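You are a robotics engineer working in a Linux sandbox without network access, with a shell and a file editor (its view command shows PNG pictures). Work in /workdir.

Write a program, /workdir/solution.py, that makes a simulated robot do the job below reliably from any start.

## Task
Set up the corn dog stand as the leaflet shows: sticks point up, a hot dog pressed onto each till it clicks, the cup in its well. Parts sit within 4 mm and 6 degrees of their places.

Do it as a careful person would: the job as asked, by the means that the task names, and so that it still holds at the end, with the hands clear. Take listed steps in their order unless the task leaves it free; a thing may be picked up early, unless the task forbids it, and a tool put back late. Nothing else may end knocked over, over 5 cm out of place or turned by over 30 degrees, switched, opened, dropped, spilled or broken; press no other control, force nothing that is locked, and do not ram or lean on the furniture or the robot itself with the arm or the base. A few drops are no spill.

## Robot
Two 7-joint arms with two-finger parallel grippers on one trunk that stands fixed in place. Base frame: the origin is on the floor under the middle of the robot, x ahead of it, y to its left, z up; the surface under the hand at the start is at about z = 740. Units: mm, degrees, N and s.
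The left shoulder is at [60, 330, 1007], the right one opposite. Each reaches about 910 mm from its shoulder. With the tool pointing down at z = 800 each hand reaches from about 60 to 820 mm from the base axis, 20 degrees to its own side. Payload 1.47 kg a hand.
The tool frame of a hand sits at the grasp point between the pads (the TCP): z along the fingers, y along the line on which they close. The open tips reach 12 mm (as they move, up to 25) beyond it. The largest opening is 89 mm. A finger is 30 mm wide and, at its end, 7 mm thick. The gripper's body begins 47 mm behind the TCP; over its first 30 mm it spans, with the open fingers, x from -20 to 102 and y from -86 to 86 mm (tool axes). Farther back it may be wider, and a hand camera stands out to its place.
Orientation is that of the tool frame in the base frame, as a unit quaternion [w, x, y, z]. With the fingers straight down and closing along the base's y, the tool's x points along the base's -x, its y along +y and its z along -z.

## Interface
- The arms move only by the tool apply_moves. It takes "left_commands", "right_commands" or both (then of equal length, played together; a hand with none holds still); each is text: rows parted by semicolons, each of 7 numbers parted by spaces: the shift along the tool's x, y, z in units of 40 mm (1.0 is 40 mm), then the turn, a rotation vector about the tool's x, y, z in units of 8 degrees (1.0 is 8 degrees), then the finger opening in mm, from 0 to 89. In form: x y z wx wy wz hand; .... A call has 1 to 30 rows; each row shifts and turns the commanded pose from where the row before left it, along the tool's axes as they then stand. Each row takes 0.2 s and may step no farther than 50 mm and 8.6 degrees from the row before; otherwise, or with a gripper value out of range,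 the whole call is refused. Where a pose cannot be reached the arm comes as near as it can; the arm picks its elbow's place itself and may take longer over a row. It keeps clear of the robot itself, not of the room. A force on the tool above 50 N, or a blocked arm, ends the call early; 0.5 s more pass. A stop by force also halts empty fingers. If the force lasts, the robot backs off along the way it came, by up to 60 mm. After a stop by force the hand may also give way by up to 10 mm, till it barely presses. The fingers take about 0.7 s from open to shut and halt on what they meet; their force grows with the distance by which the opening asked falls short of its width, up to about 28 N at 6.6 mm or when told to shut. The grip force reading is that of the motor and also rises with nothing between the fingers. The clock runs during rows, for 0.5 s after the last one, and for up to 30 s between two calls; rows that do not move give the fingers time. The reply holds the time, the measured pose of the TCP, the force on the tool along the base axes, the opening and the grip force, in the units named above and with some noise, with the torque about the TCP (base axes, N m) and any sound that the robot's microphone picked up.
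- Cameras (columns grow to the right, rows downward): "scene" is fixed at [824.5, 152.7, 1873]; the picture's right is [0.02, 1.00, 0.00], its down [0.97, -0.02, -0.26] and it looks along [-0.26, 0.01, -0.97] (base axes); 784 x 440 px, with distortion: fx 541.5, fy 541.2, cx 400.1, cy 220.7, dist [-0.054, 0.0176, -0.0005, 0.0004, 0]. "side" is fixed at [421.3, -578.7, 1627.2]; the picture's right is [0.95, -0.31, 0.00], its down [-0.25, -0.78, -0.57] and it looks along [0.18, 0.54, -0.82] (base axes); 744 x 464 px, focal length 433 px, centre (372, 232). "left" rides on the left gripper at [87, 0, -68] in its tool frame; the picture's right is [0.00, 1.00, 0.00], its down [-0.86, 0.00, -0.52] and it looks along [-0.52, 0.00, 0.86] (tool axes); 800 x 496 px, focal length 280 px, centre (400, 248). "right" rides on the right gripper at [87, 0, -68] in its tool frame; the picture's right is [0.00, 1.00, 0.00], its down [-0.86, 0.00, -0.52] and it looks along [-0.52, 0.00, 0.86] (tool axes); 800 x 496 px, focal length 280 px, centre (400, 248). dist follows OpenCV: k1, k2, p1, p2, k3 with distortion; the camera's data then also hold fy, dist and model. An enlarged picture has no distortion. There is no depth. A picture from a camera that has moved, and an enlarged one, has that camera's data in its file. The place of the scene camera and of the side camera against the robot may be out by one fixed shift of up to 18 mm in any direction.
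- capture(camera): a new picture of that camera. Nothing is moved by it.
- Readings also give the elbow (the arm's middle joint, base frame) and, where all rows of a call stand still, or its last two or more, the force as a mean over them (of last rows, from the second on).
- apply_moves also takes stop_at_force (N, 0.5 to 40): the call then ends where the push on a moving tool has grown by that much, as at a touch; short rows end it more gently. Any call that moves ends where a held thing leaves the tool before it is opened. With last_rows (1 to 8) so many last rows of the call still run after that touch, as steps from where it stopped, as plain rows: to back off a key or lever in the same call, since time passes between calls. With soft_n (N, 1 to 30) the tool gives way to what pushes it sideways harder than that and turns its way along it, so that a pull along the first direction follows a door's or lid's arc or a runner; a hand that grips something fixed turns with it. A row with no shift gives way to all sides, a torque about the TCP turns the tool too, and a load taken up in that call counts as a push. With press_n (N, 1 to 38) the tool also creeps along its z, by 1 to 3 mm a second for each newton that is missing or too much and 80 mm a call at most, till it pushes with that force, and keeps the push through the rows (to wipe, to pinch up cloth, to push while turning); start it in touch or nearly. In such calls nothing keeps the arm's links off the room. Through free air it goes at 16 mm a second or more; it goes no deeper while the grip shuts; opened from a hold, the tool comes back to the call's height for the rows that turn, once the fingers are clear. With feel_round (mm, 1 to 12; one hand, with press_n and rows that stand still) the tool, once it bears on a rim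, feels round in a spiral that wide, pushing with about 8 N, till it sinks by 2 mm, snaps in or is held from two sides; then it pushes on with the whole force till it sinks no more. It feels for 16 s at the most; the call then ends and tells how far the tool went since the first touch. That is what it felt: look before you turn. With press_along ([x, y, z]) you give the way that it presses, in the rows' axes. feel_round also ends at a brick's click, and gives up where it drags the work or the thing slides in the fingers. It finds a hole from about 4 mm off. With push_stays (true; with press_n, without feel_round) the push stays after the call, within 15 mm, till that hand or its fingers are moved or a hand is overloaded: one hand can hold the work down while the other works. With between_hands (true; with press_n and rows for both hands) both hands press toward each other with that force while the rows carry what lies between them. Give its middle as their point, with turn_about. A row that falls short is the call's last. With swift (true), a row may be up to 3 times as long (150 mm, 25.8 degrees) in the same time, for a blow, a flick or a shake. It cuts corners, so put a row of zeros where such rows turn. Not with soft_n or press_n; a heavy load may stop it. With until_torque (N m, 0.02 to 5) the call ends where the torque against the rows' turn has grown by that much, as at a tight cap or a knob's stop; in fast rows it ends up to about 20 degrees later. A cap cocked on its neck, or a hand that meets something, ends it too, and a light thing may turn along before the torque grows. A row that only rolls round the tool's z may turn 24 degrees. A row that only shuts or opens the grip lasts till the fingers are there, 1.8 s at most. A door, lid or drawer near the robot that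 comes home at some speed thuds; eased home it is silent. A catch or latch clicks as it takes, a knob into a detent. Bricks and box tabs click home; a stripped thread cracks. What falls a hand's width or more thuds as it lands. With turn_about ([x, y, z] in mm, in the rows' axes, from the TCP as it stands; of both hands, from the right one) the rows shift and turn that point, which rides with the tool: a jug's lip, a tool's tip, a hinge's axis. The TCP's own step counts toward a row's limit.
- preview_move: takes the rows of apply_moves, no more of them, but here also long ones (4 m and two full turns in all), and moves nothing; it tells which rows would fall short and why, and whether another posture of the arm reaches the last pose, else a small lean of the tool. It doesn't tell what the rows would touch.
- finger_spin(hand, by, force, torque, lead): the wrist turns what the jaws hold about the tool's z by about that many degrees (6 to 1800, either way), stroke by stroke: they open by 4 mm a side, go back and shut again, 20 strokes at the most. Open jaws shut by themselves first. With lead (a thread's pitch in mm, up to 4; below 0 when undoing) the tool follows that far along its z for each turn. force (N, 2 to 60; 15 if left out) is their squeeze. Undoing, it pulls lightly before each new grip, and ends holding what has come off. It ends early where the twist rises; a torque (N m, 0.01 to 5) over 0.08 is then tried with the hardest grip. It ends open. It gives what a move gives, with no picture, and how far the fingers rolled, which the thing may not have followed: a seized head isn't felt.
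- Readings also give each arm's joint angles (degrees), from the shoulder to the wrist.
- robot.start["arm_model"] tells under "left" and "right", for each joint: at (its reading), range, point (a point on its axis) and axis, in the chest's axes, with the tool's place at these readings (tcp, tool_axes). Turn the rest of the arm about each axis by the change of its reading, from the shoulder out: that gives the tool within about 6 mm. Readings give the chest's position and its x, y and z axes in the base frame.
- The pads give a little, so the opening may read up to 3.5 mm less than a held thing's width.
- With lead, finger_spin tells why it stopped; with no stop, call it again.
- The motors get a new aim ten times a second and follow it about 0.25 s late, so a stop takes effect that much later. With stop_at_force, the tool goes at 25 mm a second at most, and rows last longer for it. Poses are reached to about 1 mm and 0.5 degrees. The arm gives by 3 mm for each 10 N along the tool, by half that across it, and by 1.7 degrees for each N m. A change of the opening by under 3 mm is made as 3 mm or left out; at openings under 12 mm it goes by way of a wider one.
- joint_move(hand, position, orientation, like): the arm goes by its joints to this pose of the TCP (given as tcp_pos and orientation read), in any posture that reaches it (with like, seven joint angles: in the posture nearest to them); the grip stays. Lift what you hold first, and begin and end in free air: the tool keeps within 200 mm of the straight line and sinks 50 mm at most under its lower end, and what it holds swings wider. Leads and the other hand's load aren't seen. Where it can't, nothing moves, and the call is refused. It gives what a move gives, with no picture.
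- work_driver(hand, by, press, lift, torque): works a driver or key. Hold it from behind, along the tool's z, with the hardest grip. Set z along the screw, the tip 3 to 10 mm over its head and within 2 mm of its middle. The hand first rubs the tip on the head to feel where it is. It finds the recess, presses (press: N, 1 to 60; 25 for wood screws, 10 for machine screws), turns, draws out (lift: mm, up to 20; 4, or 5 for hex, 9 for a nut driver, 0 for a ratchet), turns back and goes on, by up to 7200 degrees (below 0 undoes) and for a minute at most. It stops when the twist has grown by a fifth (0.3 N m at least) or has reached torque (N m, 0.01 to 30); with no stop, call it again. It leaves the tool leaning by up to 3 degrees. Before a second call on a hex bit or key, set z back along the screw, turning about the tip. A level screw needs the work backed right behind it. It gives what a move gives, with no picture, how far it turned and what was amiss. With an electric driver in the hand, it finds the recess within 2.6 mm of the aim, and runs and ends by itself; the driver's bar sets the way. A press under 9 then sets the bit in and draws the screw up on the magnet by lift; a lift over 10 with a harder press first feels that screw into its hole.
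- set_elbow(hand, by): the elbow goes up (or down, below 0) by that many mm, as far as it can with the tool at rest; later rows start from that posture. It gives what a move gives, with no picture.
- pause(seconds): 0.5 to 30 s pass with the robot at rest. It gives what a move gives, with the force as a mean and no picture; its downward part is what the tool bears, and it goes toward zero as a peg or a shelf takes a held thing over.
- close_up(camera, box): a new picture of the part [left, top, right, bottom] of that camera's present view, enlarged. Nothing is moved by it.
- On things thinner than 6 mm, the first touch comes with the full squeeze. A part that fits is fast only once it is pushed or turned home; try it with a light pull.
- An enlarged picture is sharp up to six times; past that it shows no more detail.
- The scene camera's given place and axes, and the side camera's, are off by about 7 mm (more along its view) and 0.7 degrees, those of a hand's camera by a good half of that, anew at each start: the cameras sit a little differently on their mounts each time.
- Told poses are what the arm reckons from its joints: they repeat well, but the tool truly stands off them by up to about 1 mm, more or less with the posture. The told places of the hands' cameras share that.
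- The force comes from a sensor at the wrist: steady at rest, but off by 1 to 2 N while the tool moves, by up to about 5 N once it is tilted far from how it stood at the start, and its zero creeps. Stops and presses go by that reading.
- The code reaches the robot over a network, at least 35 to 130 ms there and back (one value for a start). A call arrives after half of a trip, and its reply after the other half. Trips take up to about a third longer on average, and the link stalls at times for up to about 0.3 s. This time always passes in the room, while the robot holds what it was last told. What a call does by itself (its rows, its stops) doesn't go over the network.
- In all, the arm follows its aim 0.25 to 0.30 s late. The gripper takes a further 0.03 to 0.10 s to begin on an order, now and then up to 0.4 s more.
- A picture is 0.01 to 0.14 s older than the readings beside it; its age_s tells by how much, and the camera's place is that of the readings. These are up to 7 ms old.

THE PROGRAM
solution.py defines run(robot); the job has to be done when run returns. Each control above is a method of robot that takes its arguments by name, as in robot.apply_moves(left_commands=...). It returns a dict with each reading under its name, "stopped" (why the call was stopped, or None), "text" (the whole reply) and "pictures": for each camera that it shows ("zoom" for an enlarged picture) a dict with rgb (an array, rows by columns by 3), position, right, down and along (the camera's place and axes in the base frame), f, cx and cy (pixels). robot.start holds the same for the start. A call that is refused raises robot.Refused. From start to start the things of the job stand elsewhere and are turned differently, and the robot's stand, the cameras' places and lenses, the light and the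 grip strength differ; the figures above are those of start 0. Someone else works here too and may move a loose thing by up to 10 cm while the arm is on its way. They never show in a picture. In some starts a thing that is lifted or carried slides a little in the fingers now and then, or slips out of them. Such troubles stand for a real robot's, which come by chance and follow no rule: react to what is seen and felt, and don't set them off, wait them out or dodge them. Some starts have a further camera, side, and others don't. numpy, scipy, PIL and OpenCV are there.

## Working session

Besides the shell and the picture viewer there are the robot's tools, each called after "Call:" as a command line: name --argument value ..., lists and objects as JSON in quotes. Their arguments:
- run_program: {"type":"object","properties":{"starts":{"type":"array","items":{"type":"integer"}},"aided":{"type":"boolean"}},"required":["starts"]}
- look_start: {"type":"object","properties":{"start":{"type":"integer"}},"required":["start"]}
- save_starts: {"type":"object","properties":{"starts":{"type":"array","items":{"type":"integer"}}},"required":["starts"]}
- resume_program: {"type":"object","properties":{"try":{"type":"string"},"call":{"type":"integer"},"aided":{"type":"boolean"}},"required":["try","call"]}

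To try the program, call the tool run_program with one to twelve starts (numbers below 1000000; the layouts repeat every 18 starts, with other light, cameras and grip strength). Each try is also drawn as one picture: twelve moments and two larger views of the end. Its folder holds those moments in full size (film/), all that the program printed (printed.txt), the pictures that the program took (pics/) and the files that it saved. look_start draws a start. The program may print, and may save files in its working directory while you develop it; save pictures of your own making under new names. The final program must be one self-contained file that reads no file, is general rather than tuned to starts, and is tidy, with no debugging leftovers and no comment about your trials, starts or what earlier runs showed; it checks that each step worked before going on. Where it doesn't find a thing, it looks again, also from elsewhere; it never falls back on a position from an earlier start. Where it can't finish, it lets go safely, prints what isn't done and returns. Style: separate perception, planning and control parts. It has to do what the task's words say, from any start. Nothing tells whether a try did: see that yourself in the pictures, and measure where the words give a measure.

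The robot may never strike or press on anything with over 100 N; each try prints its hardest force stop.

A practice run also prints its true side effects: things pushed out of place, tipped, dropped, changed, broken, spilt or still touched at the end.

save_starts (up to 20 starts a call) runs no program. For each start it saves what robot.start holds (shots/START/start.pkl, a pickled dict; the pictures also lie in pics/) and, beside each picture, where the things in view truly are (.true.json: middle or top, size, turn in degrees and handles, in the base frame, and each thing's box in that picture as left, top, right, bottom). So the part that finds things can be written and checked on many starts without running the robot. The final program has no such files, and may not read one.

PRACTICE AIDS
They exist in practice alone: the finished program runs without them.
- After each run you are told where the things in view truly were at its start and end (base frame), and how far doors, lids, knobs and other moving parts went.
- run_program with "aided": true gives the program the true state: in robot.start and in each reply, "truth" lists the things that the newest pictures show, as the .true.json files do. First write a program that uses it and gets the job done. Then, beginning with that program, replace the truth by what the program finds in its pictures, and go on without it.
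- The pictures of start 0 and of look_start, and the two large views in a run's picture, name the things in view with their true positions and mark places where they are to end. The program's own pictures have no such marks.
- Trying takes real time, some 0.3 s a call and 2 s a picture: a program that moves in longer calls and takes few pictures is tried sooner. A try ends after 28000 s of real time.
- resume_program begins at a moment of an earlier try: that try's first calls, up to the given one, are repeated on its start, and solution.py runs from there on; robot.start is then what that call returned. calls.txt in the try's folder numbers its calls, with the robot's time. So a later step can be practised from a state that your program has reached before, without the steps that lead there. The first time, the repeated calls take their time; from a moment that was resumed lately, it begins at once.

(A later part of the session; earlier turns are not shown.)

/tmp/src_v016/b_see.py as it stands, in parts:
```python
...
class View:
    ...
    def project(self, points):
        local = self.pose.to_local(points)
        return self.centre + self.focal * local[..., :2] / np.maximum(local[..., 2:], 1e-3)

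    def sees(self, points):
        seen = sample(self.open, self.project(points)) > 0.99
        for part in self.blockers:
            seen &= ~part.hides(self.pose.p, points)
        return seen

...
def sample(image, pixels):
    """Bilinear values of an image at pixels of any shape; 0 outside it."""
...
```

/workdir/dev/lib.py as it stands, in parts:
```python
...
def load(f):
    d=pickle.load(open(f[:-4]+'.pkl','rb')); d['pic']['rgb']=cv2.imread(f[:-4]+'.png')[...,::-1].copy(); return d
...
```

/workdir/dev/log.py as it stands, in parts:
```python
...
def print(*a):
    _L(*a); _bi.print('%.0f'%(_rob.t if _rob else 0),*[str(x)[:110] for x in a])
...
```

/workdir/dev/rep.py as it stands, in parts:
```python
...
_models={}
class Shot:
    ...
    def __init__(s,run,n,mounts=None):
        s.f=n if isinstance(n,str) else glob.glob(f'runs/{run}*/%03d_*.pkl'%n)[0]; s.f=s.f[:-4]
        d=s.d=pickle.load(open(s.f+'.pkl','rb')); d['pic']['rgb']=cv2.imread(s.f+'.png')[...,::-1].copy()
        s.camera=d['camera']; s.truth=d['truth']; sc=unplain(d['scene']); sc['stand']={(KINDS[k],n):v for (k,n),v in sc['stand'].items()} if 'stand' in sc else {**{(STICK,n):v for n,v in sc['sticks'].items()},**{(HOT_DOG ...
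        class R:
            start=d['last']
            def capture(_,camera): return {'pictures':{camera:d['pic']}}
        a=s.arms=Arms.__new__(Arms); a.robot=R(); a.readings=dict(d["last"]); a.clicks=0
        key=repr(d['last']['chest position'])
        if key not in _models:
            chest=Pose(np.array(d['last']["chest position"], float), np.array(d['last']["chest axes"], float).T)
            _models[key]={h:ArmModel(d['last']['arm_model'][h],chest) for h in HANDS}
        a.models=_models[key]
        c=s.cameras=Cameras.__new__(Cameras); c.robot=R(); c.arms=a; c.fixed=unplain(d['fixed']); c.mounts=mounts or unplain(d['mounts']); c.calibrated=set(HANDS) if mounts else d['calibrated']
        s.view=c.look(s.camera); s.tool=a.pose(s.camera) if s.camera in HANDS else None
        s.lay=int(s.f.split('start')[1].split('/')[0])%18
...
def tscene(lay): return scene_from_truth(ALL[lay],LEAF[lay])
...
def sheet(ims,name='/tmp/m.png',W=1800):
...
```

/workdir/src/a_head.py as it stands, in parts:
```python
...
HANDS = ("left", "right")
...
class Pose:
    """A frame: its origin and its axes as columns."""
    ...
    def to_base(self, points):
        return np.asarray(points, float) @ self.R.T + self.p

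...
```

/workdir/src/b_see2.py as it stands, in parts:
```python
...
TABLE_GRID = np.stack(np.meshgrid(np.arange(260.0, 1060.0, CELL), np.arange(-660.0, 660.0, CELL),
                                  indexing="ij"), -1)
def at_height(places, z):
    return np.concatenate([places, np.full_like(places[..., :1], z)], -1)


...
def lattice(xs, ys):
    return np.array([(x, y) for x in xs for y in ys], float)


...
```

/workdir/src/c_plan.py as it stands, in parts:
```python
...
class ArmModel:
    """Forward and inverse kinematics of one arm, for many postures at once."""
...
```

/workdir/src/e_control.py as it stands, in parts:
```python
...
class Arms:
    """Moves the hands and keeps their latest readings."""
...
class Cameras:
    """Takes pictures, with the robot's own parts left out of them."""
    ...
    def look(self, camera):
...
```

Call:
save_starts --starts '[240,241,242,243,244,245,246,247,248,249,250,251,252,253,254,255,256,257,258,259]'

```text
shots/240: start.pkl, pics/000_scene.true.json, pics/000_right.true.json, pics/000_left.true.json, pics/000_side.true.json
shots/241: start.pkl, pics/000_scene.true.json, pics/000_right.true.json, pics/000_left.true.json, pics/000_side.true.json
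shots/242: start.pkl, pics/000_scene.true.json, pics/000_right.true.json, pics/000_left.true.json, pics/000_side.true.json
shots/243: start.pkl, pics/000_scene.true.json, pics/000_right.true.json, pics/000_left.true.json, pics/000_side.true.json
shots/244: start.pkl, pics/000_scene.true.json, pics/000_right.true.json, pics/000_left.true.json, pics/000_side.true.json
shots/245: start.pkl, pics/000_scene.true.json, pics/000_right.true.json, pics/000_left.true.json, pics/000_side.true.json
shots/246: start.pkl, pics/000_scene.true.json, pics/000_right.true.json, pics/000_left.true.json, pics/000_side.true.json
shots/247: start.pkl, pics/000_scene.true.json, pics/000_right.true.json, pics/000_left.true.json, pics/000_side.true.json
shots/248: start.pkl, pics/000_scene.true.json, pics/000_right.true.json, pics/000_left.true.json, pics/000_side.true.json
shots/249: start.pkl, pics/000_scene.true.json, pics/000_right.true.json, pics/000_left.true.json, pics/000_side.true.json
shots/250: start.pkl, pics/000_scene.true.json, pics/000_right.true.json, pics/000_left.true.json, pics/000_side.true.json
shots/251: start.pkl, pics/000_scene.true.json, pics/000_right.true.json, pics/000_left.true.json, pics/000_side.true.json
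shots/252: start.pkl, pics/000_scene.true.json, pics/000_right.true.json, pics/000_left.true.json, pics/000_side.true.json
shots/253: start.pkl, pics/000_scene.true.json, pics/000_right.true.json, pics/000_left.true.json, pics/000_side.true.json
shots/254: start.pkl, pics/000_scene.true.json, pics/000_right.true.json, pics/000_left.true.json, pics/000_side.true.json
shots/255: start.pkl, pics/000_scene.true.json, pics/000_right.true.json, pics/000_left.true.json, pics/000_side.true.json
shots/256: start.pkl, pics/000_scene.true.json, pics/000_right.true.json, pics/000_left.true.json, pics/000_side.true.json
shots/257: start.pkl, pics/000_scene.true.json, pics/000_right.true.json, pics/000_left.true.json, pics/000_side.true.json
shots/258: start.pkl, pics/000_scene.true.json, pics/000_right.true.json, pics/000_left.true.json, pics/000_side.true.json
shots/259: start.pkl, pics/000_scene.true.json, pics/000_right.true.json, pics/000_left.true.json, pics/000_side.true.json
```

Call:
save_starts --starts '[260,261,262,263,264,265,266,267,268,269,270,271,272,273,274,275,276,277,278,279]'

```text
shots/260: start.pkl, pics/000_scene.true.json, pics/000_right.true.json, pics/000_left.true.json, pics/000_side.true.json
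shots/261: start.pkl, pics/000_scene.true.json, pics/000_right.true.json, pics/000_left.true.json, pics/000_side.true.json
shots/262: start.pkl, pics/000_scene.true.json, pics/000_right.true.json, pics/000_left.true.json, pics/000_side.true.json
shots/263: start.pkl, pics/000_scene.true.json, pics/000_right.true.json, pics/000_left.true.json, pics/000_side.true.json
shots/264: start.pkl, pics/000_scene.true.json, pics/000_right.true.json, pics/000_left.true.json, pics/000_side.true.json
shots/265: start.pkl, pics/000_scene.true.json, pics/000_right.true.json, pics/000_left.true.json, pics/000_side.true.json
shots/266: start.pkl, pics/000_scene.true.json, pics/000_right.true.json, pics/000_left.true.json, pics/000_side.true.json
shots/267: start.pkl, pics/000_scene.true.json, pics/000_right.true.json, pics/000_left.true.json, pics/000_side.true.json
shots/268: start.pkl, pics/000_scene.true.json, pics/000_right.true.json, pics/000_left.true.json, pics/000_side.true.json
shots/269: start.pkl, pics/000_scene.true.json, pics/000_right.true.json, pics/000_left.true.json, pics/000_side.true.json
shots/270: start.pkl, pics/000_scene.true.json, pics/000_right.true.json, pics/000_left.true.json, pics/000_side.true.json
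shots/271: start.pkl, pics/000_scene.true.json, pics/000_right.true.json, pics/000_left.true.json, pics/000_side.true.json
shots/272: start.pkl, pics/000_scene.true.json, pics/000_right.true.json, pics/000_left.true.json, pics/000_side.true.json
shots/273: start.pkl, pics/000_scene.true.json, pics/000_right.true.json, pics/000_left.true.json, pics/000_side.true.json
shots/274: start.pkl, pics/000_scene.true.json, pics/000_right.true.json, pics/000_left.true.json, pics/000_side.true.json
shots/275: start.pkl, pics/000_scene.true.json, pics/000_right.true.json, pics/000_left.true.json, pics/000_side.true.json
shots/276: start.pkl, pics/000_scene.true.json, pics/000_right.true.json, pics/000_left.true.json, pics/000_side.true.json
shots/277: start.pkl, pics/000_scene.true.json, pics/000_right.true.json, pics/000_left.true.json, pics/000_side.true.json
shots/278: start.pkl, pics/000_scene.true.json, pics/000_right.true.json, pics/000_left.true.json, pics/000_side.true.json
shots/279: start.pkl, pics/000_scene.true.json, pics/000_right.true.json, pics/000_left.true.json, pics/000_side.true.json
```

Call:
save_starts --starts '[280,281,282,283,284,285,286,287,288,289,290,291,292,293,294,295,296,297,298,299]'

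```text
shots/280: start.pkl, pics/000_scene.true.json, pics/000_right.true.json, pics/000_left.true.json, pics/000_side.true.json
shots/281: start.pkl, pics/000_scene.true.json, pics/000_right.true.json, pics/000_left.true.json, pics/000_side.true.json
shots/282: start.pkl, pics/000_scene.true.json, pics/000_right.true.json, pics/000_left.true.json, pics/000_side.true.json
shots/283: start.pkl, pics/000_scene.true.json, pics/000_right.true.json, pics/000_left.true.json, pics/000_side.true.json
shots/284: start.pkl, pics/000_scene.true.json, pics/000_right.true.json, pics/000_left.true.json, pics/000_side.true.json
shots/285: start.pkl, pics/000_scene.true.json, pics/000_right.true.json, pics/000_left.true.json, pics/000_side.true.json
shots/286: start.pkl, pics/000_scene.true.json, pics/000_right.true.json, pics/000_left.true.json, pics/000_side.true.json
shots/287: start.pkl, pics/000_scene.true.json, pics/000_right.true.json, pics/000_left.true.json, pics/000_side.true.json
shots/288: start.pkl, pics/000_scene.true.json, pics/000_right.true.json, pics/000_left.true.json, pics/000_side.true.json
shots/289: start.pkl, pics/000_scene.true.json, pics/000_right.true.json, pics/000_left.true.json, pics/000_side.true.json
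shots/290: start.pkl, pics/000_scene.true.json, pics/000_right.true.json, pics/000_left.true.json, pics/000_side.true.json
shots/291: start.pkl, pics/000_scene.true.json, pics/000_right.true.json, pics/000_left.true.json, pics/000_side.true.json
shots/292: start.pkl, pics/000_scene.true.json, pics/000_right.true.json, pics/000_left.true.json, pics/000_side.true.json
shots/293: start.pkl, pics/000_scene.true.json, pics/000_right.true.json, pics/000_left.true.json, pics/000_side.true.json
shots/294: start.pkl, pics/000_scene.true.json, pics/000_right.true.json, pics/000_left.true.json, pics/000_side.true.json
shots/295: start.pkl, pics/000_scene.true.json, pics/000_right.true.json, pics/000_left.true.json, pics/000_side.true.json
shots/296: start.pkl, pics/000_scene.true.json, pics/000_right.true.json, pics/000_left.true.json, pics/000_side.true.json
shots/297: start.pkl, pics/000_scene.true.json, pics/000_right.true.json, pics/000_left.true.json, pics/000_side.true.json
shots/298: start.pkl, pics/000_scene.true.json, pics/000_right.true.json, pics/000_left.true.json, pics/000_side.true.json
shots/299: start.pkl, pics/000_scene.true.json, pics/000_right.true.json, pics/000_left.true.json, pics/000_side.true.json
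```

```bash
cd /workdir && cat src/b_see.py; cat dev/truth.py dev/all.py
```

```text
# ======================================================================================
# Perception: pictures, outlines fitted to their edges, and the search for things
# ======================================================================================

def told_pose(picture):
    """Where the camera is said to be: axes right, down, along."""
    axes = np.column_stack([picture["right"], picture["down"], picture["along"]])
    return Pose(np.array(picture["position"], float), Rotation.from_matrix(axes).as_matrix())


class View:
    """A picture with the pinhole camera that took it."""

    def __init__(self, picture, pose):
        self.pose = pose
        self.focal = np.array([picture["f"], picture.get("fy", picture["f"])], float)
        self.centre = np.array([picture["cx"], picture["cy"]], float) - 0.5
        rgb = np.ascontiguousarray(picture["rgb"])
        if np.any(picture.get("dist", 0)):
            lens = np.diag([*self.focal, 1.0])
            lens[:2, 2] = self.centre
            rgb = cv2.undistort(rgb, lens, np.array(picture["dist"], float))
        self.rgb = rgb.astype(np.float32)
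        self.open = np.zeros(rgb.shape[:2], np.float32)     # 1 where nothing of the robot is in the way
        self.open[3:-3, 3:-3] = 1.0
        self.blockers = ()

    def project(self, points):
        local = self.pose.to_local(points)
        return self.centre + self.focal * local[..., :2] / np.maximum(local[..., 2:], 1e-3)

    def sees(self, points):
        seen = sample(self.open, self.project(points)) > 0.99
        for part in self.blockers:
            seen &= ~part.hides(self.pose.p, points)
        return seen

    def posed(self, pose):
        """This view, as taken from that pose."""
        view = copy.copy(self)
        view.pose = pose
        return view

    def among(self, parts):
        """This view, with these parts hiding what lies behind them."""
        view = copy.copy(self)
        view.blockers = parts
        return view

    def without(self, *solids):
        """This view with what lies behind these solids, each given by points round it, left out."""
        view = copy.copy(self)
        view.open = self.open.copy()
        for points in solids:
            if self.pose.to_local(points)[:, 2].min() > 2.0:
                hull = cv2.convexHull(np.rint(self.project(points).clip(-1e4, 1e4)).astype(np.int32))
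                cv2.fillConvexPoly(view.open, hull, 0.0)
        return view


def ball_solids(centres, radii):
    directions = unit([d for d in itertools.product((-1, 0, 1), repeat=3) if any(d)])
    return centres[:, None] + 1.04 * radii[:, None, None] * directions


def part_solid(part, margin):
    ring = (part.kind.radius + margin) * circle(12) @ axes_from(part.axis, [0.6, 0.8, 0.1])[:, :2].T
    return np.vstack([part.at(-margin) + ring, part.at(part.kind.length + margin) + ring])


def box_solid(pose, size):
    return pose.to_base(np.array(list(itertools.product((-0.5, 0.5), repeat=3))) * size)


def leaflet_solid(leaflet, margin):
    return box_solid(leaflet_face(leaflet), [1.0, LEAFLET_WIDTH + 2 * margin, LEAFLET_SLANT + 2 * margin])


def sample(image, pixels):
    """Bilinear values of an image at pixels of any shape; 0 outside it."""
    flat = np.asarray(pixels, np.float32).reshape(-1, 2).clip(-1e4, 1e4)
    count = len(flat)
    grid = np.resize(flat, (count // 4096 + 1, min(count + 1, 4096), 2))
    values = cv2.remap(image, grid, None, cv2.INTER_LINEAR)
    return values.reshape(-1, *image.shape[2:])[:count].reshape(np.shape(pixels)[:-1] + image.shape[2:])


def circle(count):
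    angles = np.linspace(0.0, 2 * np.pi, count, endpoint=False)
    return np.column_stack([np.cos(angles), np.sin(angles)])


# ---- outlines: what the edges of a thing look like from an eye ------------------------

@dataclass
class Outline:
    """Points on visible edges, the edges' directions there, and which of the points show."""
    points: np.ndarray
    tangents: np.ndarray
    shown: np.ndarray

    @staticmethod
    def join(*outlines):
        return Outline(np.vstack([o.points for o in outlines]), np.vstack([o.tangents for o in outlines]),
                       np.concatenate([o.shown for o in outlines]))

    def moved(self, pose):
        return Outline(pose.to_base(self.points), self.tangents @ pose.R.T, self.shown)


def straight_edges(corners, spacing):
    edges = []
    for start, end in zip(corners, corners[1:]):
        points = np.linspace(start, end, int(np.linalg.norm(end - start) / spacing))[1:-1]
        edges.append(Outline(points, np.tile(unit(end - start), (len(points), 1)), np.ones(len(points), bool)))
    return Outline.join(*edges)


def rectangle_outline(length, width, z):
    corners = np.array([[1, 1, 0], [-1, 1, 0], [-1, -1, 0], [1, -1, 0], [1, 1, 0]])
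    return straight_edges(corners * [length / 2, width / 2, 0] + z * UP, 5.0)


def finger_outline(opening):
    """The silhouette of the open fingertips for the hand's own camera, in the tool frame."""
    corners = np.array([[-14.5, 0, -28], [-14.5, 0, -1.5], [14.5, 0, -1.4], [14.5, 7.8, -1.2], [14.5, 7.8, -16]])
    corners += [0.0, opening / 2, finger_reach(opening)]
    return Outline.join(*(straight_edges(corners * [1, side, 1], 1.3) for side in (1, -1)))


def ring_outline(centre, radius, count):
    spokes = np.column_stack([circle(count), np.zeros(count)])
    return Outline(centre + radius * spokes, np.cross(UP, spokes), np.ones(count, bool))


def block_outline(block, eye, holes):
    """The edges of the block's top, of its well and of these holes."""
    eye = block.to_local(eye)
    edges = [rectangle_outline(*BLOCK_SIZE[:2], 0.0)]
    for offset, radius, count in [(WELL_OFFSET, WELL_RADIUS, 36), *((HOLE_OFFSETS[n], HOLE_RADIUS, 12) for n in holes)]:
        mouth = np.array([offset, 0.0, 0.0])
        throat = ring_outline(mouth - CHAMFER * UP, radius, count)
        exits = throat.points + (eye - throat.points) * CHAMFER / (eye[2] + CHAMFER)
        throat.shown = np.linalg.norm(exits - mouth, axis=1) < radius + CHAMFER - 0.3
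        edges.append(throat)
    return Outline.join(*edges).moved(block)


def tray_outline(tray, pose, with_rails):
    """The edges of the tray's plate, and those of its rails."""
    rail = rectangle_outline(tray.length, RAIL_WIDTH, tray.rail_floor)
    rails = [rail.moved(flat_pose(0.0, way * tray.rail_offset, 0.0, 0.0)) for way in (1, -1) if with_rails]
    return Outline.join(rectangle_outline(tray.length, tray.width, tray.plate), *rails).moved(pose)


def side_outline(part, eye, distances):
    """Both sides of a part, at these distances from its foot."""
    offset = eye - part.foot
    toward = offset - part.axis * (offset @ part.axis)
    cosine = min(part.kind.radius / np.linalg.norm(toward), 1.0)
    toward, side = cosine * unit(toward), np.sqrt(1 - cosine ** 2) * unit(np.cross(part.axis, toward))
    radii = part.girth * part.kind.radius_at(distances)[:, None]
    points = np.vstack([part.at(distances) + radii * (toward + way * side) for way in (1, -1)])
    return Outline(points, np.tile(part.axis, (len(points), 1)), np.ones(len(points), bool))


def end_outline(part, eye, way, count=11):
    """The silhouette round the part's foot (way -1) or head (way 1)."""
    ray = unit((part.head if way > 0 else part.foot) - eye)
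    side = unit(np.cross(part.axis, ray))
    angles = np.linspace(-1.15, 1.15, count)[:, None]
    normals = way * np.cos(angles) * np.cross(ray, side) + np.sin(angles) * side
    along = normals @ part.axis
    spokes = normals - along[:, None] * part.axis
    across = np.maximum(np.linalg.norm(spokes, axis=1), 1e-6)
    distances, radii = (np.array(part.kind.profile) * [1.0, part.girth]).T
    outermost = np.argmax(np.outer(along, distances) + np.outer(across, radii), 1)
    points = part.at(distances[outermost]) + spokes * (radii[outermost] / across)[:, None]
    return Outline(points, np.cross(normals, ray), np.ones(count, bool))


# ---- fitting an outline to the edges in pictures --------------------------------------

EDGE_CONTRAST = 2.0        # grey levels per pixel that count as an edge


def in_picture(view, outline):
    """The outline's pixels, its normals there, and which of its points can be seen."""
    pixels = view.project(outline.points)
    planes = np.cross(outline.tangents, outline.points - view.pose.p) @ view.pose.R
    return pixels, unit(planes[:, :2] + 1e-9), outline.shown & view.sees(outline.points)


def nearest_edges(view, pixels, normals, reach):
    """Along each normal, how far off the best edge within reach lies, and its contrast."""
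    offsets = np.arange(-reach - 2.5, reach + 2.6, 0.5)
    lines = pixels[:, None] + offsets[:, None] * normals[:, None]
    beside = (normals[:, ::-1] * [1, -1])[:, None]
    colours = sum(sample(view.rgb, lines + step * beside) for step in (-1.0, 0.0, 1.0)) / 3
    slope = 2 * np.sqrt((ndimage.gaussian_filter1d(colours, 1.6, 1, order=1) ** 2).mean(2))
    before, here, after = slope[:, 4:-6], slope[:, 5:-5], slope[:, 6:-4]
    offsets = offsets[5:-5]
    merit = here * np.exp(-(offsets / reach) ** 2) * ((here > before) & (here >= after))
    best = np.arange(len(pixels)), merit.argmax(1)
    bend = np.minimum(before - 2 * here + after, -1e-6)[best]
    offset = offsets[best[1]] + np.clip(0.25 * (before - after)[best] / bend, -0.25, 0.25)
    return offset, here[best] * (merit[best] > 0)


@dataclass
class Fit:
    values: np.ndarray
    seen: np.ndarray        # for each view and each point of the outline: could it be seen
    matched: np.ndarray     # and does an edge run through it

    def support(self, which=slice(None), unseen=0.0):
        """The share of these points that lie on an edge; the given value if hardly any can be seen."""
        count = self.seen[:, which].sum()
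        return self.matched[:, which].sum() / count if count > 3 else unseen

    def merit(self):
        return 2 * self.matched.sum() - self.seen.sum()


def fit_outline(views, outline_of, spread, reaches, start=None):
    """The values for which outline_of(values, view) runs along the pictures' edges.

    The values are expected to be 0 give or take spread; edges are sought within each reach (pixels)
    in turn.
    """
    spread = np.asarray(spread, float)
    values = np.zeros(len(spread)) if start is None else np.array(start, float)

    def pixels_at(trial):
        return np.vstack([view.project(outline_of(trial, view).points) for view in views])

    for reach in reaches:
        found = []
        for view in views:
            pixels, normals, seen = in_picture(view, outline_of(values, view))
            found.append((pixels, normals, seen, *nearest_edges(view, pixels, normals, reach)))
        pixels, normals, seen, offsets, contrast = (np.concatenate(column) for column in zip(*found))
        steps = np.diag(spread * 1e-3)
        slopes = np.column_stack([((pixels_at(values + step) - pixels) * normals).sum(1) for step in steps]) * 1e3
        trust = seen * np.clip(contrast / EDGE_CONTRAST - 0.5, 0.0, 1.0)
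        change, misfit = np.zeros(len(spread)), offsets
        for tolerance in np.geomspace(reach, max(0.5, reach / 6), 6):
            weights = trust / (1 + (misfit / tolerance) ** 2) ** 2
            normal = slopes.T @ (weights[:, None] * slopes) + np.eye(len(spread))
            change = np.linalg.solve(normal, slopes.T @ (weights * offsets) - values / spread)
            misfit = offsets - slopes @ change
        values = values + change * spread
    slack = 1.0 if len(views) == 1 else 1.5      # views from different postures agree a little less
    matched = seen & (contrast > EDGE_CONTRAST) & (np.abs(misfit) < slack)
    return Fit(values, seen.reshape(len(views), -1), matched.reshape(len(views), -1))


def nudge(values):
    """The small motion with this shift and this rotation vector."""
    return Pose(np.asarray(values[:3], float), turn(values[3:6]))


def slid(pose, values):
    """The level pose shifted along its own x, y and z and turned about its z."""
    return pose @ flat_pose(*values[:4])
def scene_from_truth(things, leaf=None):
    sc=Scene()
    groups={'pointed stick':[], 'hot dog':[]}
    for t in things:
        c=np.array(t['centre'],float)
        if t['name']=='skewer block': sc.block=flat_pose(c[0],c[1],776,np.radians(t['yaw']))
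        elif t['name']=='dipping cup': sc.loose.append(Part(CUP,c-UP*65,UP))
        elif t['name'] in groups and not any(np.allclose(c,o) for o in groups[t['name']]): groups[t['name']].append(c)
    for n,kind in (('pointed stick',STICK),('hot dog',HOT_DOG)):
        P=np.array(sorted(groups[n],key=lambda c:c[0])); d=unit(P[-1]-P[0]); m=P.mean(0)
        sc.trays[TRAY_OF[kind]]=flat_pose(m[0],m[1],740,bearing(d)); u=np.cross(d,UP)
        for c in P:
            c[2]=740+TRAY_OF[kind].part_height
            sc.loose.append(Part(kind,c-u*kind.length/2,u))
    if leaf is not None:
        a,b=np.array(leaf,float); m=(a+b)/2; d=b-a; n=np.array([d[1],-d[0]]); n*=np.sign(n[0]); sc.leaflet=flat_pose(m[0],m[1],740,bearing(n))
    return sc
LEAF={0:[(851,121),(855,-314)],1:[(884,196),(910,-232)],2:[(769,-201),(730,217)],3:[(757,129),(781,-294)],4:[(882,202),(881,-211)],5:[(750,235),(783,-173)],6:[(875,231),(888,-190)],7:[(870,213),(859,-216)],8:[(694,399),(778,-17)],9:[(863,39),(884,-382)],10:[(729,-135),(763,286)],11:[(742,230),(795,-175)],12:[(762,-197),(744,231)],13:[(781,-114),(751,308)],14:[(894,121),(894,-307)],15:[(926,-170),(908,253)],16:[(801,-141),(755,284)],17:[(794,138),(798,-289)]}
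def shot_truth(s):
    import json,glob
    th=[]
    for f in glob.glob(f'/workdir/shots/{s}/pics/*.true.json'): th+=json.load(open(f))['things']
    return th
ALL= {0: [{'name': 'skewer block', 'centre': [615.0, 90.0, 758.0], 'yaw': -15.0}, {'name': 'pointed stick', 'centre': [577.0, 349.0, 761.0], 'yaw': 170.0}, {'name': 'pointed stick', 'centre': [619.0, 342.0, 761.0], 'yaw': 170.0}, {'name': 'pointed stick', 'centre': [661.0, 334.0, 761.0], 'yaw': 170.0}, {'name': 'pointed stick', 'centre': [703.0, 326.0, 761.0], 'yaw': 170.0}, {'name': 'pointed stick', 'centre': [746.0, 318.0, 761.0], 'yaw': 170.0}, {'name': 'pointed stick', 'centre': [788.0, 310.0, 761.0], 'yaw': 170.0}, {'name': 'dipping cup', 'centre': [485.0, -142.0, 805.0], 'yaw': 123.0}, {'name': 'hot dog', 'centre': [466.0, -344.0, 760.0], 'yaw': -165.0}, {'name': 'hot dog', 'centre': [508.0, -334.0, 760.0], 'yaw': -165.0}, {'name': 'hot dog', 'centre': [550.0, -325.0, 760.0], 'yaw': -165.0}, {'name': 'hot dog', 'centre': [592.0, -315.0, 760.0], 'yaw': -165.0}, {'name': 'hot dog', 'centre': [633.0, -306.0, 760.0], 'yaw': -165.0}, {'name': 'hot dog', 'centre': [675.0, -296.0, 760.0], 'yaw': -165.0}], 1: [{'name': 'skewer block', 'centre': [721.0, 38.0, 758.0], 'yaw': -73.0}, {'name': 'pointed stick', 'centre': [593.0, 342.0, 761.0], 'yaw': 178.0}, {'name': 'pointed stick', 'centre': [636.0, 340.0, 761.0], 'yaw': 178.0}, {'name': 'pointed stick', 'centre': [679.0< truncated 2337 characters >.0], 'yaw': -75.0}, {'name': 'hot dog', 'centre': [428.0, -387.0, 760.0], 'yaw': -162.0}, {'name': 'hot dog', 'centre': [470.0, -375.0, 760.0], 'yaw': -162.0}, {'name': 'hot dog', 'centre': [511.0, -363.0, 760.0], 'yaw': -162.0}, {'name': 'hot dog', 'centre': [553.0, -352.0, 760.0], 'yaw': -162.0}, {'name': 'hot dog', 'centre':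 [594.0, -340.0, 760.0], 'yaw': -162.0}, {'name': 'hot dog', 'centre': [635.0, -328.0, 760.0], 'yaw': -162.0}], 4: [{'name': 'skewer block', 'centre': [652.0, 105.0, 758.0], 'yaw': 2.0}, {'name': 'pointed stick', 'centre': [581.0, 371.0, 761.0], 'yaw': -173.0}, {'name': 'pointed stick', 'centre': [624.0, 376.0, 761.0], 'yaw': -173.0}, {'name': 'pointed stick', 'centre': [667.0, 381.0, 761.0], 'yaw': -173.0}, {'name': 'pointed stick', 'centre': [710.0, 386.0, 761.0], 'yaw': -173.0}, {'name': 'pointed stick', 'centre': [752.0, 391.0, 761.0], 'yaw': -173.0}, {'name': 'pointed stick', 'centre': [795.0, 396.0, 761.0], 'yaw': -173.0}, {'name': 'dipping cup', 'centre': [767.0, -48.0, 805.0], 'yaw': 85.0}, {'name': 'hot dog', 'centre': [487.0, -195.0, 760.0], 'yaw': -173.0}, {'name': 'hot dog', 'centre': [530.0, -192.0, 760.0], 'yaw': -173.0}, {'name': 'hot dog', 'centre': [573.0, -188.0, 760.0], 'yaw': -173.0}, {'name': 'hot dog', 'centre': [616.0, -185.0, 760.0], 'yaw': -173.0}, {'name': 'hot dog', 'centre': [659.0, -181.0, 760.0], 'yaw': -173.0}, {'name': 'hot dog', 'centre': [702.0, -178.0, 760.0], 'yaw': -173.0}], 5: [{'name': 'skewer block', 'centre': [547.0, 85.0, 758.0], 'yaw': 173.0}, {'name': 'pointed stick', 'centre': [456.0, 338.0, 761.0], 'yaw': -171.0}, {'name': 'pointed stick', 'centre': [498.0, 345.0, 761.0], 'yaw': -171.0}, {'name': 'pointed stick', 'centre': [541.0, 352.0, 761.0], 'yaw': -171.0}, {'name': 'pointed stick', 'centre': [583.0, 358.0, 761.0], 'yaw': -171.0}, {'name': 'pointed stick', 'centre': [626.0, 365.0, 761.0], 'yaw': -171.0}, {'name': 'pointed stick', 'centre': [668.0, 372.0, 761.0], 'yaw': -171.0}, {'name': 'dipping cup', 'centre': [627.0, -75.0, 805.0], 'yaw': 99.0}, {'name': 'hot dog', 'centre': [418.0, -212.0, 760.0], 'yaw': 160.0}, {'name':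 'hot dog', 'centre': [458.0, -229.0, 760.0], 'yaw': 160.0}, {'name': 'hot dog', 'centre': [498.0, -245.0, 760.0], 'yaw': 160.0}, {'name': 'hot dog', 'centre': [538.0, -262.0, 760.0], 'yaw': 160.0}, {'name': 'hot dog', 'centre': [577.0, -278.0, 760.0], 'yaw': 160.0}, {'name': 'hot dog', 'centre': [617.0, -295.0, 760.0], 'yaw': 160.0}], 6: [{'name': 'skewer block', 'centre': [507.0, -48.0, 758.0], 'yaw': -83.0}, {'name': 'pointed stick', 'centre': [545.0, 266.0, 761.0], 'yaw': 171.0}, {'name': 'pointed stick', 'centre': [588.0, 259.0, 761.0], 'yaw': 171.0}, {'name': 'pointed stick', 'centre': [630.0, 252.0, 761.0], 'yaw': 171.0}, {'name': 'pointed stick', 'centre': [673.0, 245.0, 761.0], 'yaw': 171.0}, {'name': 'pointed stick', 'centre': [715.0, 239.0, 761.0], 'yaw': 171.0}, {'name': 'pointed stick', 'centre': [758.0, 232.0, 761.0], 'yaw': 171.0}, {'name': 'dipping cup', 'centre': [716.0, -59.0, 805.0], 'yaw': 109.0}, {'name': 'hot dog', 'centre': [449.0, -406.0, 760.0], 'yaw': -175.0}, {'name': 'hot dog', 'centre': [492.0, -404.0, 760.0], 'yaw': -175.0}, {'name': 'hot dog', 'centre': [535.0, -403.0, 760.0], 'yaw': -175.0}, {'name': 'hot dog', 'centre': [578.0, -401.0, 760.0], 'yaw': -175.0}, {'name': 'hot dog', 'centre': [620.0, -399.0, 760.0], 'yaw': -175.0}, {'name': 'hot dog', 'centre': [663.0, -397.0, 760.0], 'yaw': -175.0}], 7: [{'name': 'skewer block', 'centre': [609.0, 57.0, 758.0], 'yaw': -4.0}, {'name': 'pointed stick', 'centre': [590.0, 352.0, 761.0], 'yaw': 165.0}, {'name': 'pointed stick', 'centre': [632.0, 341.0, 761.0], 'yaw': 165.0}, {'name': 'pointed stick', 'centre': [673.0, 330.0, 761.0], 'yaw': 165.0}, {'name': 'pointed stick', 'centre': [715.0, 319.0, 761.0], 'yaw': 165.0}, {'name': 'pointed stick', 'centre': [756.0, 308.0, 761.0], 'yaw': 165.0}, {'name':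 'pointed stick', 'centre': [798.0, 297.0, 761.0], 'yaw': 165.0}, {'name': 'dipping cup', 'centre': [673.0, -94.0, 805.0], 'yaw': -27.0}, {'name': 'hot dog', 'centre': [549.0, -392.0, 760.0], 'yaw': -162.0}, {'name': 'hot dog', 'centre': [590.0, -380.0, 760.0], 'yaw': -162.0}, {'name': 'hot dog', 'centre': [631.0, -368.0, 760.0], 'yaw': -162.0}, {'name': 'hot dog', 'centre': [673.0, -356.0, 760.0], 'yaw': -162.0}, {'name': 'hot dog', 'centre': [714.0, -345.0, 760.0], 'yaw': -162.0}, {'name': 'hot dog', 'centre': [755.0, -333.0, 760.0], 'yaw': -162.0}], 8: [{'name': 'skewer block', 'centre': [518.0, 67.0, 758.0], 'yaw': -93.0}, {'name': 'pointed stick', 'centre': [366.0, 457.0, 761.0], 'yaw': 149.0}, {'name': 'pointed stick', 'centre': [403.0, 435.0, 761.0], 'yaw': 149.0}, {'name': 'pointed stick', 'centre': [440.0, 413.0, 761.0], 'yaw': 149.0}, {'name': 'pointed stick', 'centre': [476.0, 391.0, 761.0], 'yaw': 149.0}, {'name': 'pointed stick', 'centre': [513.0, 369.0, 761.0], 'yaw': 149.0}, {'name': 'pointed stick', 'centre': [550.0, 346.0, 761.0], 'yaw': 149.0}, {'name': 'dipping cup', 'centre': [372.0, -84.0, 805.0], 'yaw': -100.0}, {'name': 'hot dog', 'centre': [484.0, -295.0, 760.0], 'yaw': -159.0}, {'name': 'hot dog', 'centre': [525.0, -281.0, 760.0], 'yaw': -159.0}, {'name': 'hot dog', 'centre': [566.0, -268.0, 760.0], 'yaw': -159.0}, {'name': 'hot dog', 'centre': [607.0, -254.0, 760.0], 'yaw': -159.0}, {'name': 'hot dog', 'centre': [648.0, -241.0, 760.0], 'yaw': -159.0}, {'name': 'hot dog', 'centre': [689.0, -227.0, 760.0], 'yaw': -159.0}], 9: [{'name': 'skewer block', 'centre': [620.0, -51.0, 758.0], 'yaw': 33.0}, {'name': 'pointed stick', 'centre': [510.0, 199.0, 761.0], 'yaw': -158.0}, {'name': 'pointed stick', 'centre': [550.0, 215.0, 761.0], 'yaw': -158.0}, {'name':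 'pointed stick', 'centre': [590.0, 231.0, 761.0], 'yaw': -158.0}, {'name': 'pointed stick', 'centre': [630.0, 248.0, 761.0], 'yaw': -158.0}, {'name': 'pointed stick', 'centre': [670.0, 264.0, 761.0], 'yaw': -158.0}, {'name': 'pointed stick', 'centre': [709.0, 280.0, 761.0], 'yaw': -158.0}, {'name': 'dipping cup', 'centre': [795.0, -381.0, 805.0], 'yaw': -39.0}, {'name': 'hot dog', 'centre': [474.0, -402.0, 760.0], 'yaw': -165.0}, {'name': 'hot dog', 'centre': [516.0, -392.0, 760.0], 'yaw': -165.0}, {'name': 'hot dog', 'centre': [558.0, -383.0, 760.0], 'yaw': -165.0}, {'name': 'hot dog', 'centre': [600.0, -373.0, 760.0], 'yaw': -165.0}, {'name': 'hot dog', 'centre': [642.0, -364.0, 760.0], 'yaw': -165.0}, {'name': 'hot dog', 'centre': [684.0, -355.0, 760.0], 'yaw': -165.0}], 10: [{'name': 'skewer block', 'centre': [495.0, 134.0, 758.0], 'yaw': -13.0}, {'name': 'pointed stick', 'centre': [417.0, 421.0, 761.0], 'yaw': -176.0}, {'name': 'pointed stick', 'centre': [460.0, 424.0, 761.0], 'yaw': -176.0}, {'name': 'pointed stick', 'centre': [502.0, 428.0, 761.0], 'yaw': -176.0}, {'name': 'pointed stick', 'centre': [545.0, 431.0, 761.0], 'yaw': -176.0}, {'name': 'pointed stick', 'centre': [588.0, 434.0, 761.0], 'yaw': -176.0}, {'name': 'pointed stick', 'centre': [631.0, 437.0, 761.0], 'yaw': -176.0}, {'name': 'dipping cup', 'centre': [701.0, -282.0, 805.0], 'yaw': -106.0}, {'name': 'hot dog', 'centre': [391.0, -258.0, 760.0], 'yaw': -170.0}, {'name': 'hot dog', 'centre': [433.0, -252.0, 760.0], 'yaw': -170.0}, {'name': 'hot dog', 'centre': [476.0, -247.0, 760.0], 'yaw': -170.0}, {'name': 'hot dog', 'centre': [519.0, -241.0, 760.0], 'yaw': -170.0}, {'name': 'hot dog', 'centre': [561.0, -236.0, 760.0], 'yaw': -170.0}, {'name': 'hot dog', 'centre': [604.0, -231.0, 760.0], 'yaw': -170.0}],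 11: [{'name': 'skewer block', 'centre': [504.0, -53.0, 758.0], 'yaw': 71.0}, {'name': 'pointed stick', 'centre': [459.0, 279.0, 761.0], 'yaw': -174.0}, {'name': 'pointed stick', 'centre': [502.0, 284.0, 761.0], 'yaw': -174.0}, {'name': 'pointed stick', 'centre': [545.0, 288.0, 761.0], 'yaw': -174.0}, {'name': 'pointed stick', 'centre': [587.0, 293.0, 761.0], 'yaw': -174.0}, {'name': 'pointed stick', 'centre': [630.0, 298.0, 761.0], 'yaw': -174.0}, {'name': 'pointed stick', 'centre': [673.0, 303.0, 761.0], 'yaw': -174.0}, {'name': 'dipping cup', 'centre': [656.0, -39.0, 805.0], 'yaw': -93.0}, {'name': 'hot dog', 'centre': [570.0, -348.0, 760.0], 'yaw': -180.0}, {'name': 'hot dog', 'centre': [613.0, -349.0, 760.0], 'yaw': -180.0}, {'name': 'hot dog', 'centre': [656.0, -351.0, 760.0], 'yaw': -180.0}, {'name': 'hot dog', 'centre': [699.0, -352.0, 760.0], 'yaw': -180.0}, {'name': 'hot dog', 'centre': [742.0, -354.0, 760.0], 'yaw': -180.0}, {'name': 'hot dog', 'centre': [785.0, -355.0, 760.0], 'yaw': -180.0}], 12: [{'name': 'skewer block', 'centre': [496.0, 46.0, 758.0], 'yaw': 54.0}, {'name': 'pointed stick', 'centre': [370.0, 393.0, 761.0], 'yaw': 172.0}, {'name': 'pointed stick', 'centre': [413.0, 387.0, 761.0], 'yaw': 172.0}, {'name': 'pointed stick', 'centre': [455.0, 381.0, 761.0], 'yaw': 172.0}, {'name': 'pointed stick', 'centre': [498.0, 374.0, 761.0], 'yaw': 172.0}, {'name': 'pointed stick', 'centre': [541.0, 368.0, 761.0], 'yaw': 172.0}, {'name': 'pointed stick', 'centre': [583.0, 362.0, 761.0], 'yaw': 172.0}, {'name': 'dipping cup', 'centre': [688.0, 74.0, 805.0], 'yaw': 1.0}, {'name': 'hot dog', 'centre': [379.0, -222.0, 760.0], 'yaw': 156.0}, {'name': 'hot dog', 'centre': [417.0, -242.0, 760.0], 'yaw': 156.0}, {'name': 'hot dog', 'centre': [455.0, -261.0, 760.0],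 'yaw': 156.0}, {'name': 'hot dog', 'centre': [494.0, -280.0, 760.0], 'yaw': 156.0}, {'name': 'hot dog', 'centre': [532.0, -300.0, 760.0], 'yaw': 156.0}, {'name': 'hot dog', 'centre': [571.0, -319.0, 760.0], 'yaw': 156.0}], 13: [{'name': 'skewer block', 'centre': [531.0, 1.0, 758.0], 'yaw': -105.0}, {'name': 'pointed stick', 'centre': [447.0, 317.0, 761.0], 'yaw': 179.0}, {'name': 'pointed stick', 'centre': [490.0, 317.0, 761.0], 'yaw': 179.0}, {'name': 'pointed stick', 'centre': [533.0, 316.0, 761.0], 'yaw': 179.0}, {'name': 'pointed stick', 'centre': [576.0, 316.0, 761.0], 'yaw': 179.0}, {'name': 'pointed stick', 'centre': [619.0, 315.0, 761.0], 'yaw': 179.0}, {'name': 'pointed stick', 'centre': [662.0, 315.0, 761.0], 'yaw': 179.0}, {'name': 'dipping cup', 'centre': [777.0, -210.0, 805.0], 'yaw': -133.0}, {'name': 'hot dog', 'centre': [382.0, -278.0, 760.0], 'yaw': 180.0}, {'name': 'hot dog', 'centre': [425.0, -280.0, 760.0], 'yaw': 180.0}, {'name': 'hot dog', 'centre': [468.0, -282.0, 760.0], 'yaw': 180.0}, {'name': 'hot dog', 'centre': [511.0, -284.0, 760.0], 'yaw': 180.0}, {'name': 'hot dog', 'centre': [554.0, -285.0, 760.0], 'yaw': 180.0}, {'name': 'hot dog', 'centre': [597.0, -287.0, 760.0], 'yaw': 180.0}], 14: [{'name': 'skewer block', 'centre': [593.0, -104.0, 758.0], 'yaw': -89.0}, {'name': 'pointed stick', 'centre': [637.0, 171.0, 761.0], 'yaw': -176.0}, {'name': 'pointed stick', 'centre': [680.0, 174.0, 761.0], 'yaw': -176.0}, {'name': 'pointed stick', 'centre': [723.0, 177.0, 761.0], 'yaw': -176.0}, {'name': 'pointed stick', 'centre': [766.0, 179.0, 761.0], 'yaw': -176.0}, {'name': 'pointed stick', 'centre': [809.0, 182.0, 761.0], 'yaw': -176.0}, {'name': 'pointed stick', 'centre': [852.0, 185.0, 761.0], 'yaw': -176.0}, {'name': 'dipping cup', 'centre': [857.0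, -226.0, 805.0], 'yaw': -169.0}, {'name': 'hot dog', 'centre': [501.0, -409.0, 760.0], 'yaw': 177.0}, {'name': 'hot dog', 'centre': [544.0, -413.0, 760.0], 'yaw': 177.0}, {'name': 'hot dog', 'centre': [587.0, -417.0, 760.0], 'yaw': 177.0}, {'name': 'hot dog', 'centre': [629.0, -421.0, 760.0], 'yaw': 177.0}, {'name': 'hot dog', 'centre': [672.0, -425.0, 760.0], 'yaw': 177.0}, {'name': 'hot dog', 'centre': [715.0, -428.0, 760.0], 'yaw': 177.0}], 15: [{'name': 'skewer block', 'centre': [616.0, 3.0, 758.0], 'yaw': 66.0}, {'name': 'pointed stick', 'centre': [550.0, 336.0, 761.0], 'yaw': 175.0}, {'name': 'pointed stick', 'centre': [593.0, 332.0, 761.0], 'yaw': 175.0}, {'name': 'pointed stick', 'centre': [635.0, 328.0, 761.0], 'yaw': 175.0}, {'name': 'pointed stick', 'centre': [678.0, 324.0, 761.0], 'yaw': 175.0}, {'name': 'pointed stick', 'centre': [721.0, 320.0, 761.0], 'yaw': 175.0}, {'name': 'pointed stick', 'centre': [764.0, 316.0, 761.0], 'yaw': 175.0}, {'name': 'dipping cup', 'centre': [805.0, 73.0, 805.0], 'yaw': -142.0}, {'name': 'hot dog', 'centre': [587.0, -412.0, 760.0], 'yaw': -147.0}, {'name': 'hot dog', 'centre': [624.0, -390.0, 760.0], 'yaw': -147.0}, {'name': 'hot dog', 'centre': [661.0, -368.0, 760.0], 'yaw': -147.0}, {'name': 'hot dog', 'centre': [698.0, -346.0, 760.0], 'yaw': -147.0}, {'name': 'hot dog', 'centre': [735.0, -324.0, 760.0], 'yaw': -147.0}, {'name': 'hot dog', 'centre': [772.0, -303.0, 760.0], 'yaw': -147.0}], 16: [{'name': 'skewer block', 'centre': [604.0, 85.0, 758.0], 'yaw': 88.0}, {'name': 'pointed stick', 'centre': [466.0, 363.0, 761.0], 'yaw': -162.0}, {'name': 'pointed stick', 'centre': [507.0, 376.0, 761.0], 'yaw': -162.0}, {'name': 'pointed stick', 'centre': [548.0, 389.0, 761.0], 'yaw': -162.0}, {'name': 'pointed stick', 'centre': [589.0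, 402.0, 761.0], 'yaw': -162.0}, {'name': 'pointed stick', 'centre': [630.0, 415.0, 761.0], 'yaw': -162.0}, {'name': 'pointed stick', 'centre': [671.0, 427.0, 761.0], 'yaw': -162.0}, {'name': 'dipping cup', 'centre': [712.0, 91.0, 805.0], 'yaw': -176.0}, {'name': 'hot dog', 'centre': [426.0, -186.0, 760.0], 'yaw': 175.0}, {'name': 'hot dog', 'centre': [468.0, -191.0, 760.0], 'yaw': 175.0}, {'name': 'hot dog', 'centre': [511.0, -196.0, 760.0], 'yaw': 175.0}, {'name': 'hot dog', 'centre': [554.0, -202.0, 760.0], 'yaw': 175.0}, {'name': 'hot dog', 'centre': [596.0, -207.0, 760.0], 'yaw': 175.0}, {'name': 'hot dog', 'centre': [639.0, -212.0, 760.0], 'yaw': 175.0}], 17: [{'name': 'skewer block', 'centre': [463.0, -120.0, 758.0], 'yaw': -98.0}, {'name': 'pointed stick', 'centre': [434.0, 214.0, 761.0], 'yaw': -179.0}, {'name': 'pointed stick', 'centre': [477.0, 214.0, 761.0], 'yaw': -179.0}, {'name': 'pointed stick', 'centre': [520.0, 214.0, 761.0], 'yaw': -179.0}, {'name': 'pointed stick', 'centre': [563.0, 215.0, 761.0], 'yaw': -179.0}, {'name': 'pointed stick', 'centre': [606.0, 215.0, 761.0], 'yaw': -179.0}, {'name': 'pointed stick', 'centre': [649.0, 216.0, 761.0], 'yaw': -179.0}, {'name': 'dipping cup', 'centre': [591.0, -187.0, 805.0], 'yaw': -31.0}, {'name': 'hot dog', 'centre': [437.0, -395.0, 760.0], 'yaw': -178.0}, {'name': 'hot dog', 'centre': [480.0, -395.0, 760.0], 'yaw': -178.0}, {'name': 'hot dog', 'centre': [523.0, -395.0, 760.0], 'yaw': -178.0}, {'name': 'hot dog', 'centre': [566.0, -395.0, 760.0], 'yaw': -178.0}, {'name': 'hot dog', 'centre': [609.0, -395.0, 760.0], 'yaw': -178.0}, {'name': 'hot dog', 'centre': [652.0, -395.0, 760.0], 'yaw': -178.0}]}
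BLK= {0: [615.0, 90.0], 1: [721.0, 38.0], 2: [531.0, -86.0], 3: [469.0, -47.0], 4: [652.0, 105.0], 5: [547.0, 85.0], 6: [507.0, -48.0], 7: [609.0, 57.0], 8: [518.0, 67.0], 9: [620.0, -51.0], 10: [495.0, 134.0], 11: [504.0, -53.0], 12: [496.0, 46.0], 13: [531.0, 1.0], 14: [593.0, -104.0], 15: [616.0, 3.0], 16: [604.0, 85.0], 17: [463.0, -120.0]}
```

```bash
cd /workdir && cat > dev/views.py <<'E'
exec(open('/workdir/dev/rep.py').read())
def start_views(n):
    st=pickle.load(open(f'shots/{n}/start.pkl','rb')); out={}
    class R:
        start=st
        def capture(_,camera): return {'pictures':{camera:st['pictures'][camera]}}
    a=Arms.__new__(Arms); a.robot=R(); a.readings=dict(st); a.clicks=0; key=repr(st['chest position'])
    if 'm' not in _models:
        chest=Pose(np.array(st["chest position"], float), np.array(st["chest axes"], float).T)
        _models['m']={h:ArmModel(st['arm_model'][h],chest) for h in HANDS}
    a.models=_models['m']; c=Cameras(R(),a)
    return {k:c.look(k) for k in st['pictures']}
STARTS=sorted(int(s) for s in os.listdir('shots'))
E
cat > /tmp/t.py <<'E'
exec(open('/workdir/dev/views.py').read())
rows=[]
for n in STARTS:
    for k,v in start_views(n).items():
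        sc=tscene(n%18); pts=sc.block.to_base(at_height(lattice(np.linspace(-160,90,12),(-35,-20,20,35)),0)); pts=pts[v.sees(pts)]
        table = at_height(TABLE_GRID[70:280:4, 100:-100:4].reshape(-1, 2), 740); table=table[v.sees(table)]
        if len(pts)>20 and len(table)>100: rows.append((n,k,np.median(sample(v.rgb,v.project(pts)),0),np.median(sample(v.rgb,v.project(table)),0),cv2.resize(v.rgb.astype(np.uint8),(300,176))))
pickle.dump([r[:4] for r in rows],open('/tmp/rows.pkl','wb'))
rows.sort(key=lambda r:r[2].sum()); print(len(rows))
for r in rows[:4]+rows[4:-6:25]+rows[-6:]: print(r[:4])
sheet([r[4] for r in rows[:8]+rows[8:-16:40][:8]+rows[-16:]],W=1220)
E
OMP_NUM_THREADS=1 python /tmp/t.py
```

```text
436
(285, 'side', array([166.3, 123.5,  74.3], dtype=float32), array([76.6, 56.2, 42.1], dtype=float32))
(15, 'side', array([176.4, 134.5,  84.2], dtype=float32), array([87.1, 65.8, 53.9], dtype=float32))
(285, 'right', array([189.6, 139.6,  83.5], dtype=float32), array([89.3, 61.5, 44.7], dtype=float32))
(10, 'side', array([181.2, 141.9,  92.4], dtype=float32), array([110.2,  80.7,  65.6], dtype=float32))
(253, 'side', array([187.1, 140.4,  88.5], dtype=float32), array([87.2, 63.8, 51.4], dtype=float32))
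(263, 'left', array([201. , 160.2, 105. ], dtype=float32), array([95.8, 71.1, 55.9], dtype=float32))
(289, 'side', array([217.3, 164.6, 105.8], dtype=float32), array([97.5, 71.4, 56.8], dtype=float32))
(250, 'left', array([229.7, 171.6, 104.2], dtype=float32), array([111.1,  76.9,  56.2], dtype=float32))
(269, 'scene', array([220.7, 177.7, 120.9], dtype=float32), array([112.4,  90.1,  75.3], dtype=float32))
(1, 'scene', array([216.2, 184.4, 126.8], dtype=float32), array([116.4,  89.3,  71.3], dtype=float32))
(232, 'left', array([223.8, 184.5, 127.7], dtype=float32), array([110.6,  82.6,  66.2], dtype=float32))
(225, 'right', array([231.9, 186.6, 125.3], dtype=float32), array([110.9,  83.1,  66.2], dtype=float32))
(294, 'scene', array([236.4, 190.1, 130.6], dtype=float32), array([122.7,  96.3,  78.4], dtype=float32))
(287, 'scene', array([222.1, 190.9, 152.5], dtype=float32), array([106.3,  88.2,  80.5], dtype=float32))
(268, 'left', array([245.1, 199.4, 132.4], dtype=float32), array([120. ,  89.5,  71.5], dtype=float32))
(262, 'right', array([247.7, 202.5, 137. ], dtype=float32), array([123.4,  91.5,  71.2], dtype=float32))
(256, 'scene', array([254.6, 201.3, 139.3], dtype=float32), array([129.8,  97. ,  76.9], dtype=float32))
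(3, 'left', array([251.9, 211.4, 142.7], dtype=float32), array([125.5,  91.7,  68.9], dtype=float32))
(277, 'side', array([254.8, 215.6, 146.8], dtype=float32), array([140.9,  99.6,  72.9], dtype=float32))
(296, 'right', array([254.9, 224.3, 152.1], dtype=float32), array([146.1, 101.6,  75.8], dtype=float32))
(13, 'right', array([254.7, 232.9, 159.3], dtype=float32), array([141.6, 105.6,  86.1], dtype=float32))
(7, 'left', array([254.8, 248.2, 187. ], dtype=float32), array([164.1, 116.1,  91.4], dtype=float32))
(239, 'left', array([255. , 254.4, 181.5], dtype=float32), array([161.6, 118.9,  92.7], dtype=float32))
(205, 'right', array([254.8, 254.1, 191.5], dtype=float32), array([162.7, 123.5,  93.7], dtype=float32))
(209, 'left', array([254.5, 254.5, 195.8], dtype=float32), array([182. , 135. , 101.4], dtype=float32))
(221, 'left', array([254.7, 254.7, 209.5], dtype=float32), array([170.1, 129.8, 105.8], dtype=float32))
(297, 'left', array([254.4, 254.5, 213.2], dtype=float32), array([176.8, 130.6, 100.1], dtype=float32))
(218, 'right', array([255. , 254.8, 215. ], dtype=float32), array([156.7, 124. , 105.3], dtype=float32))
```

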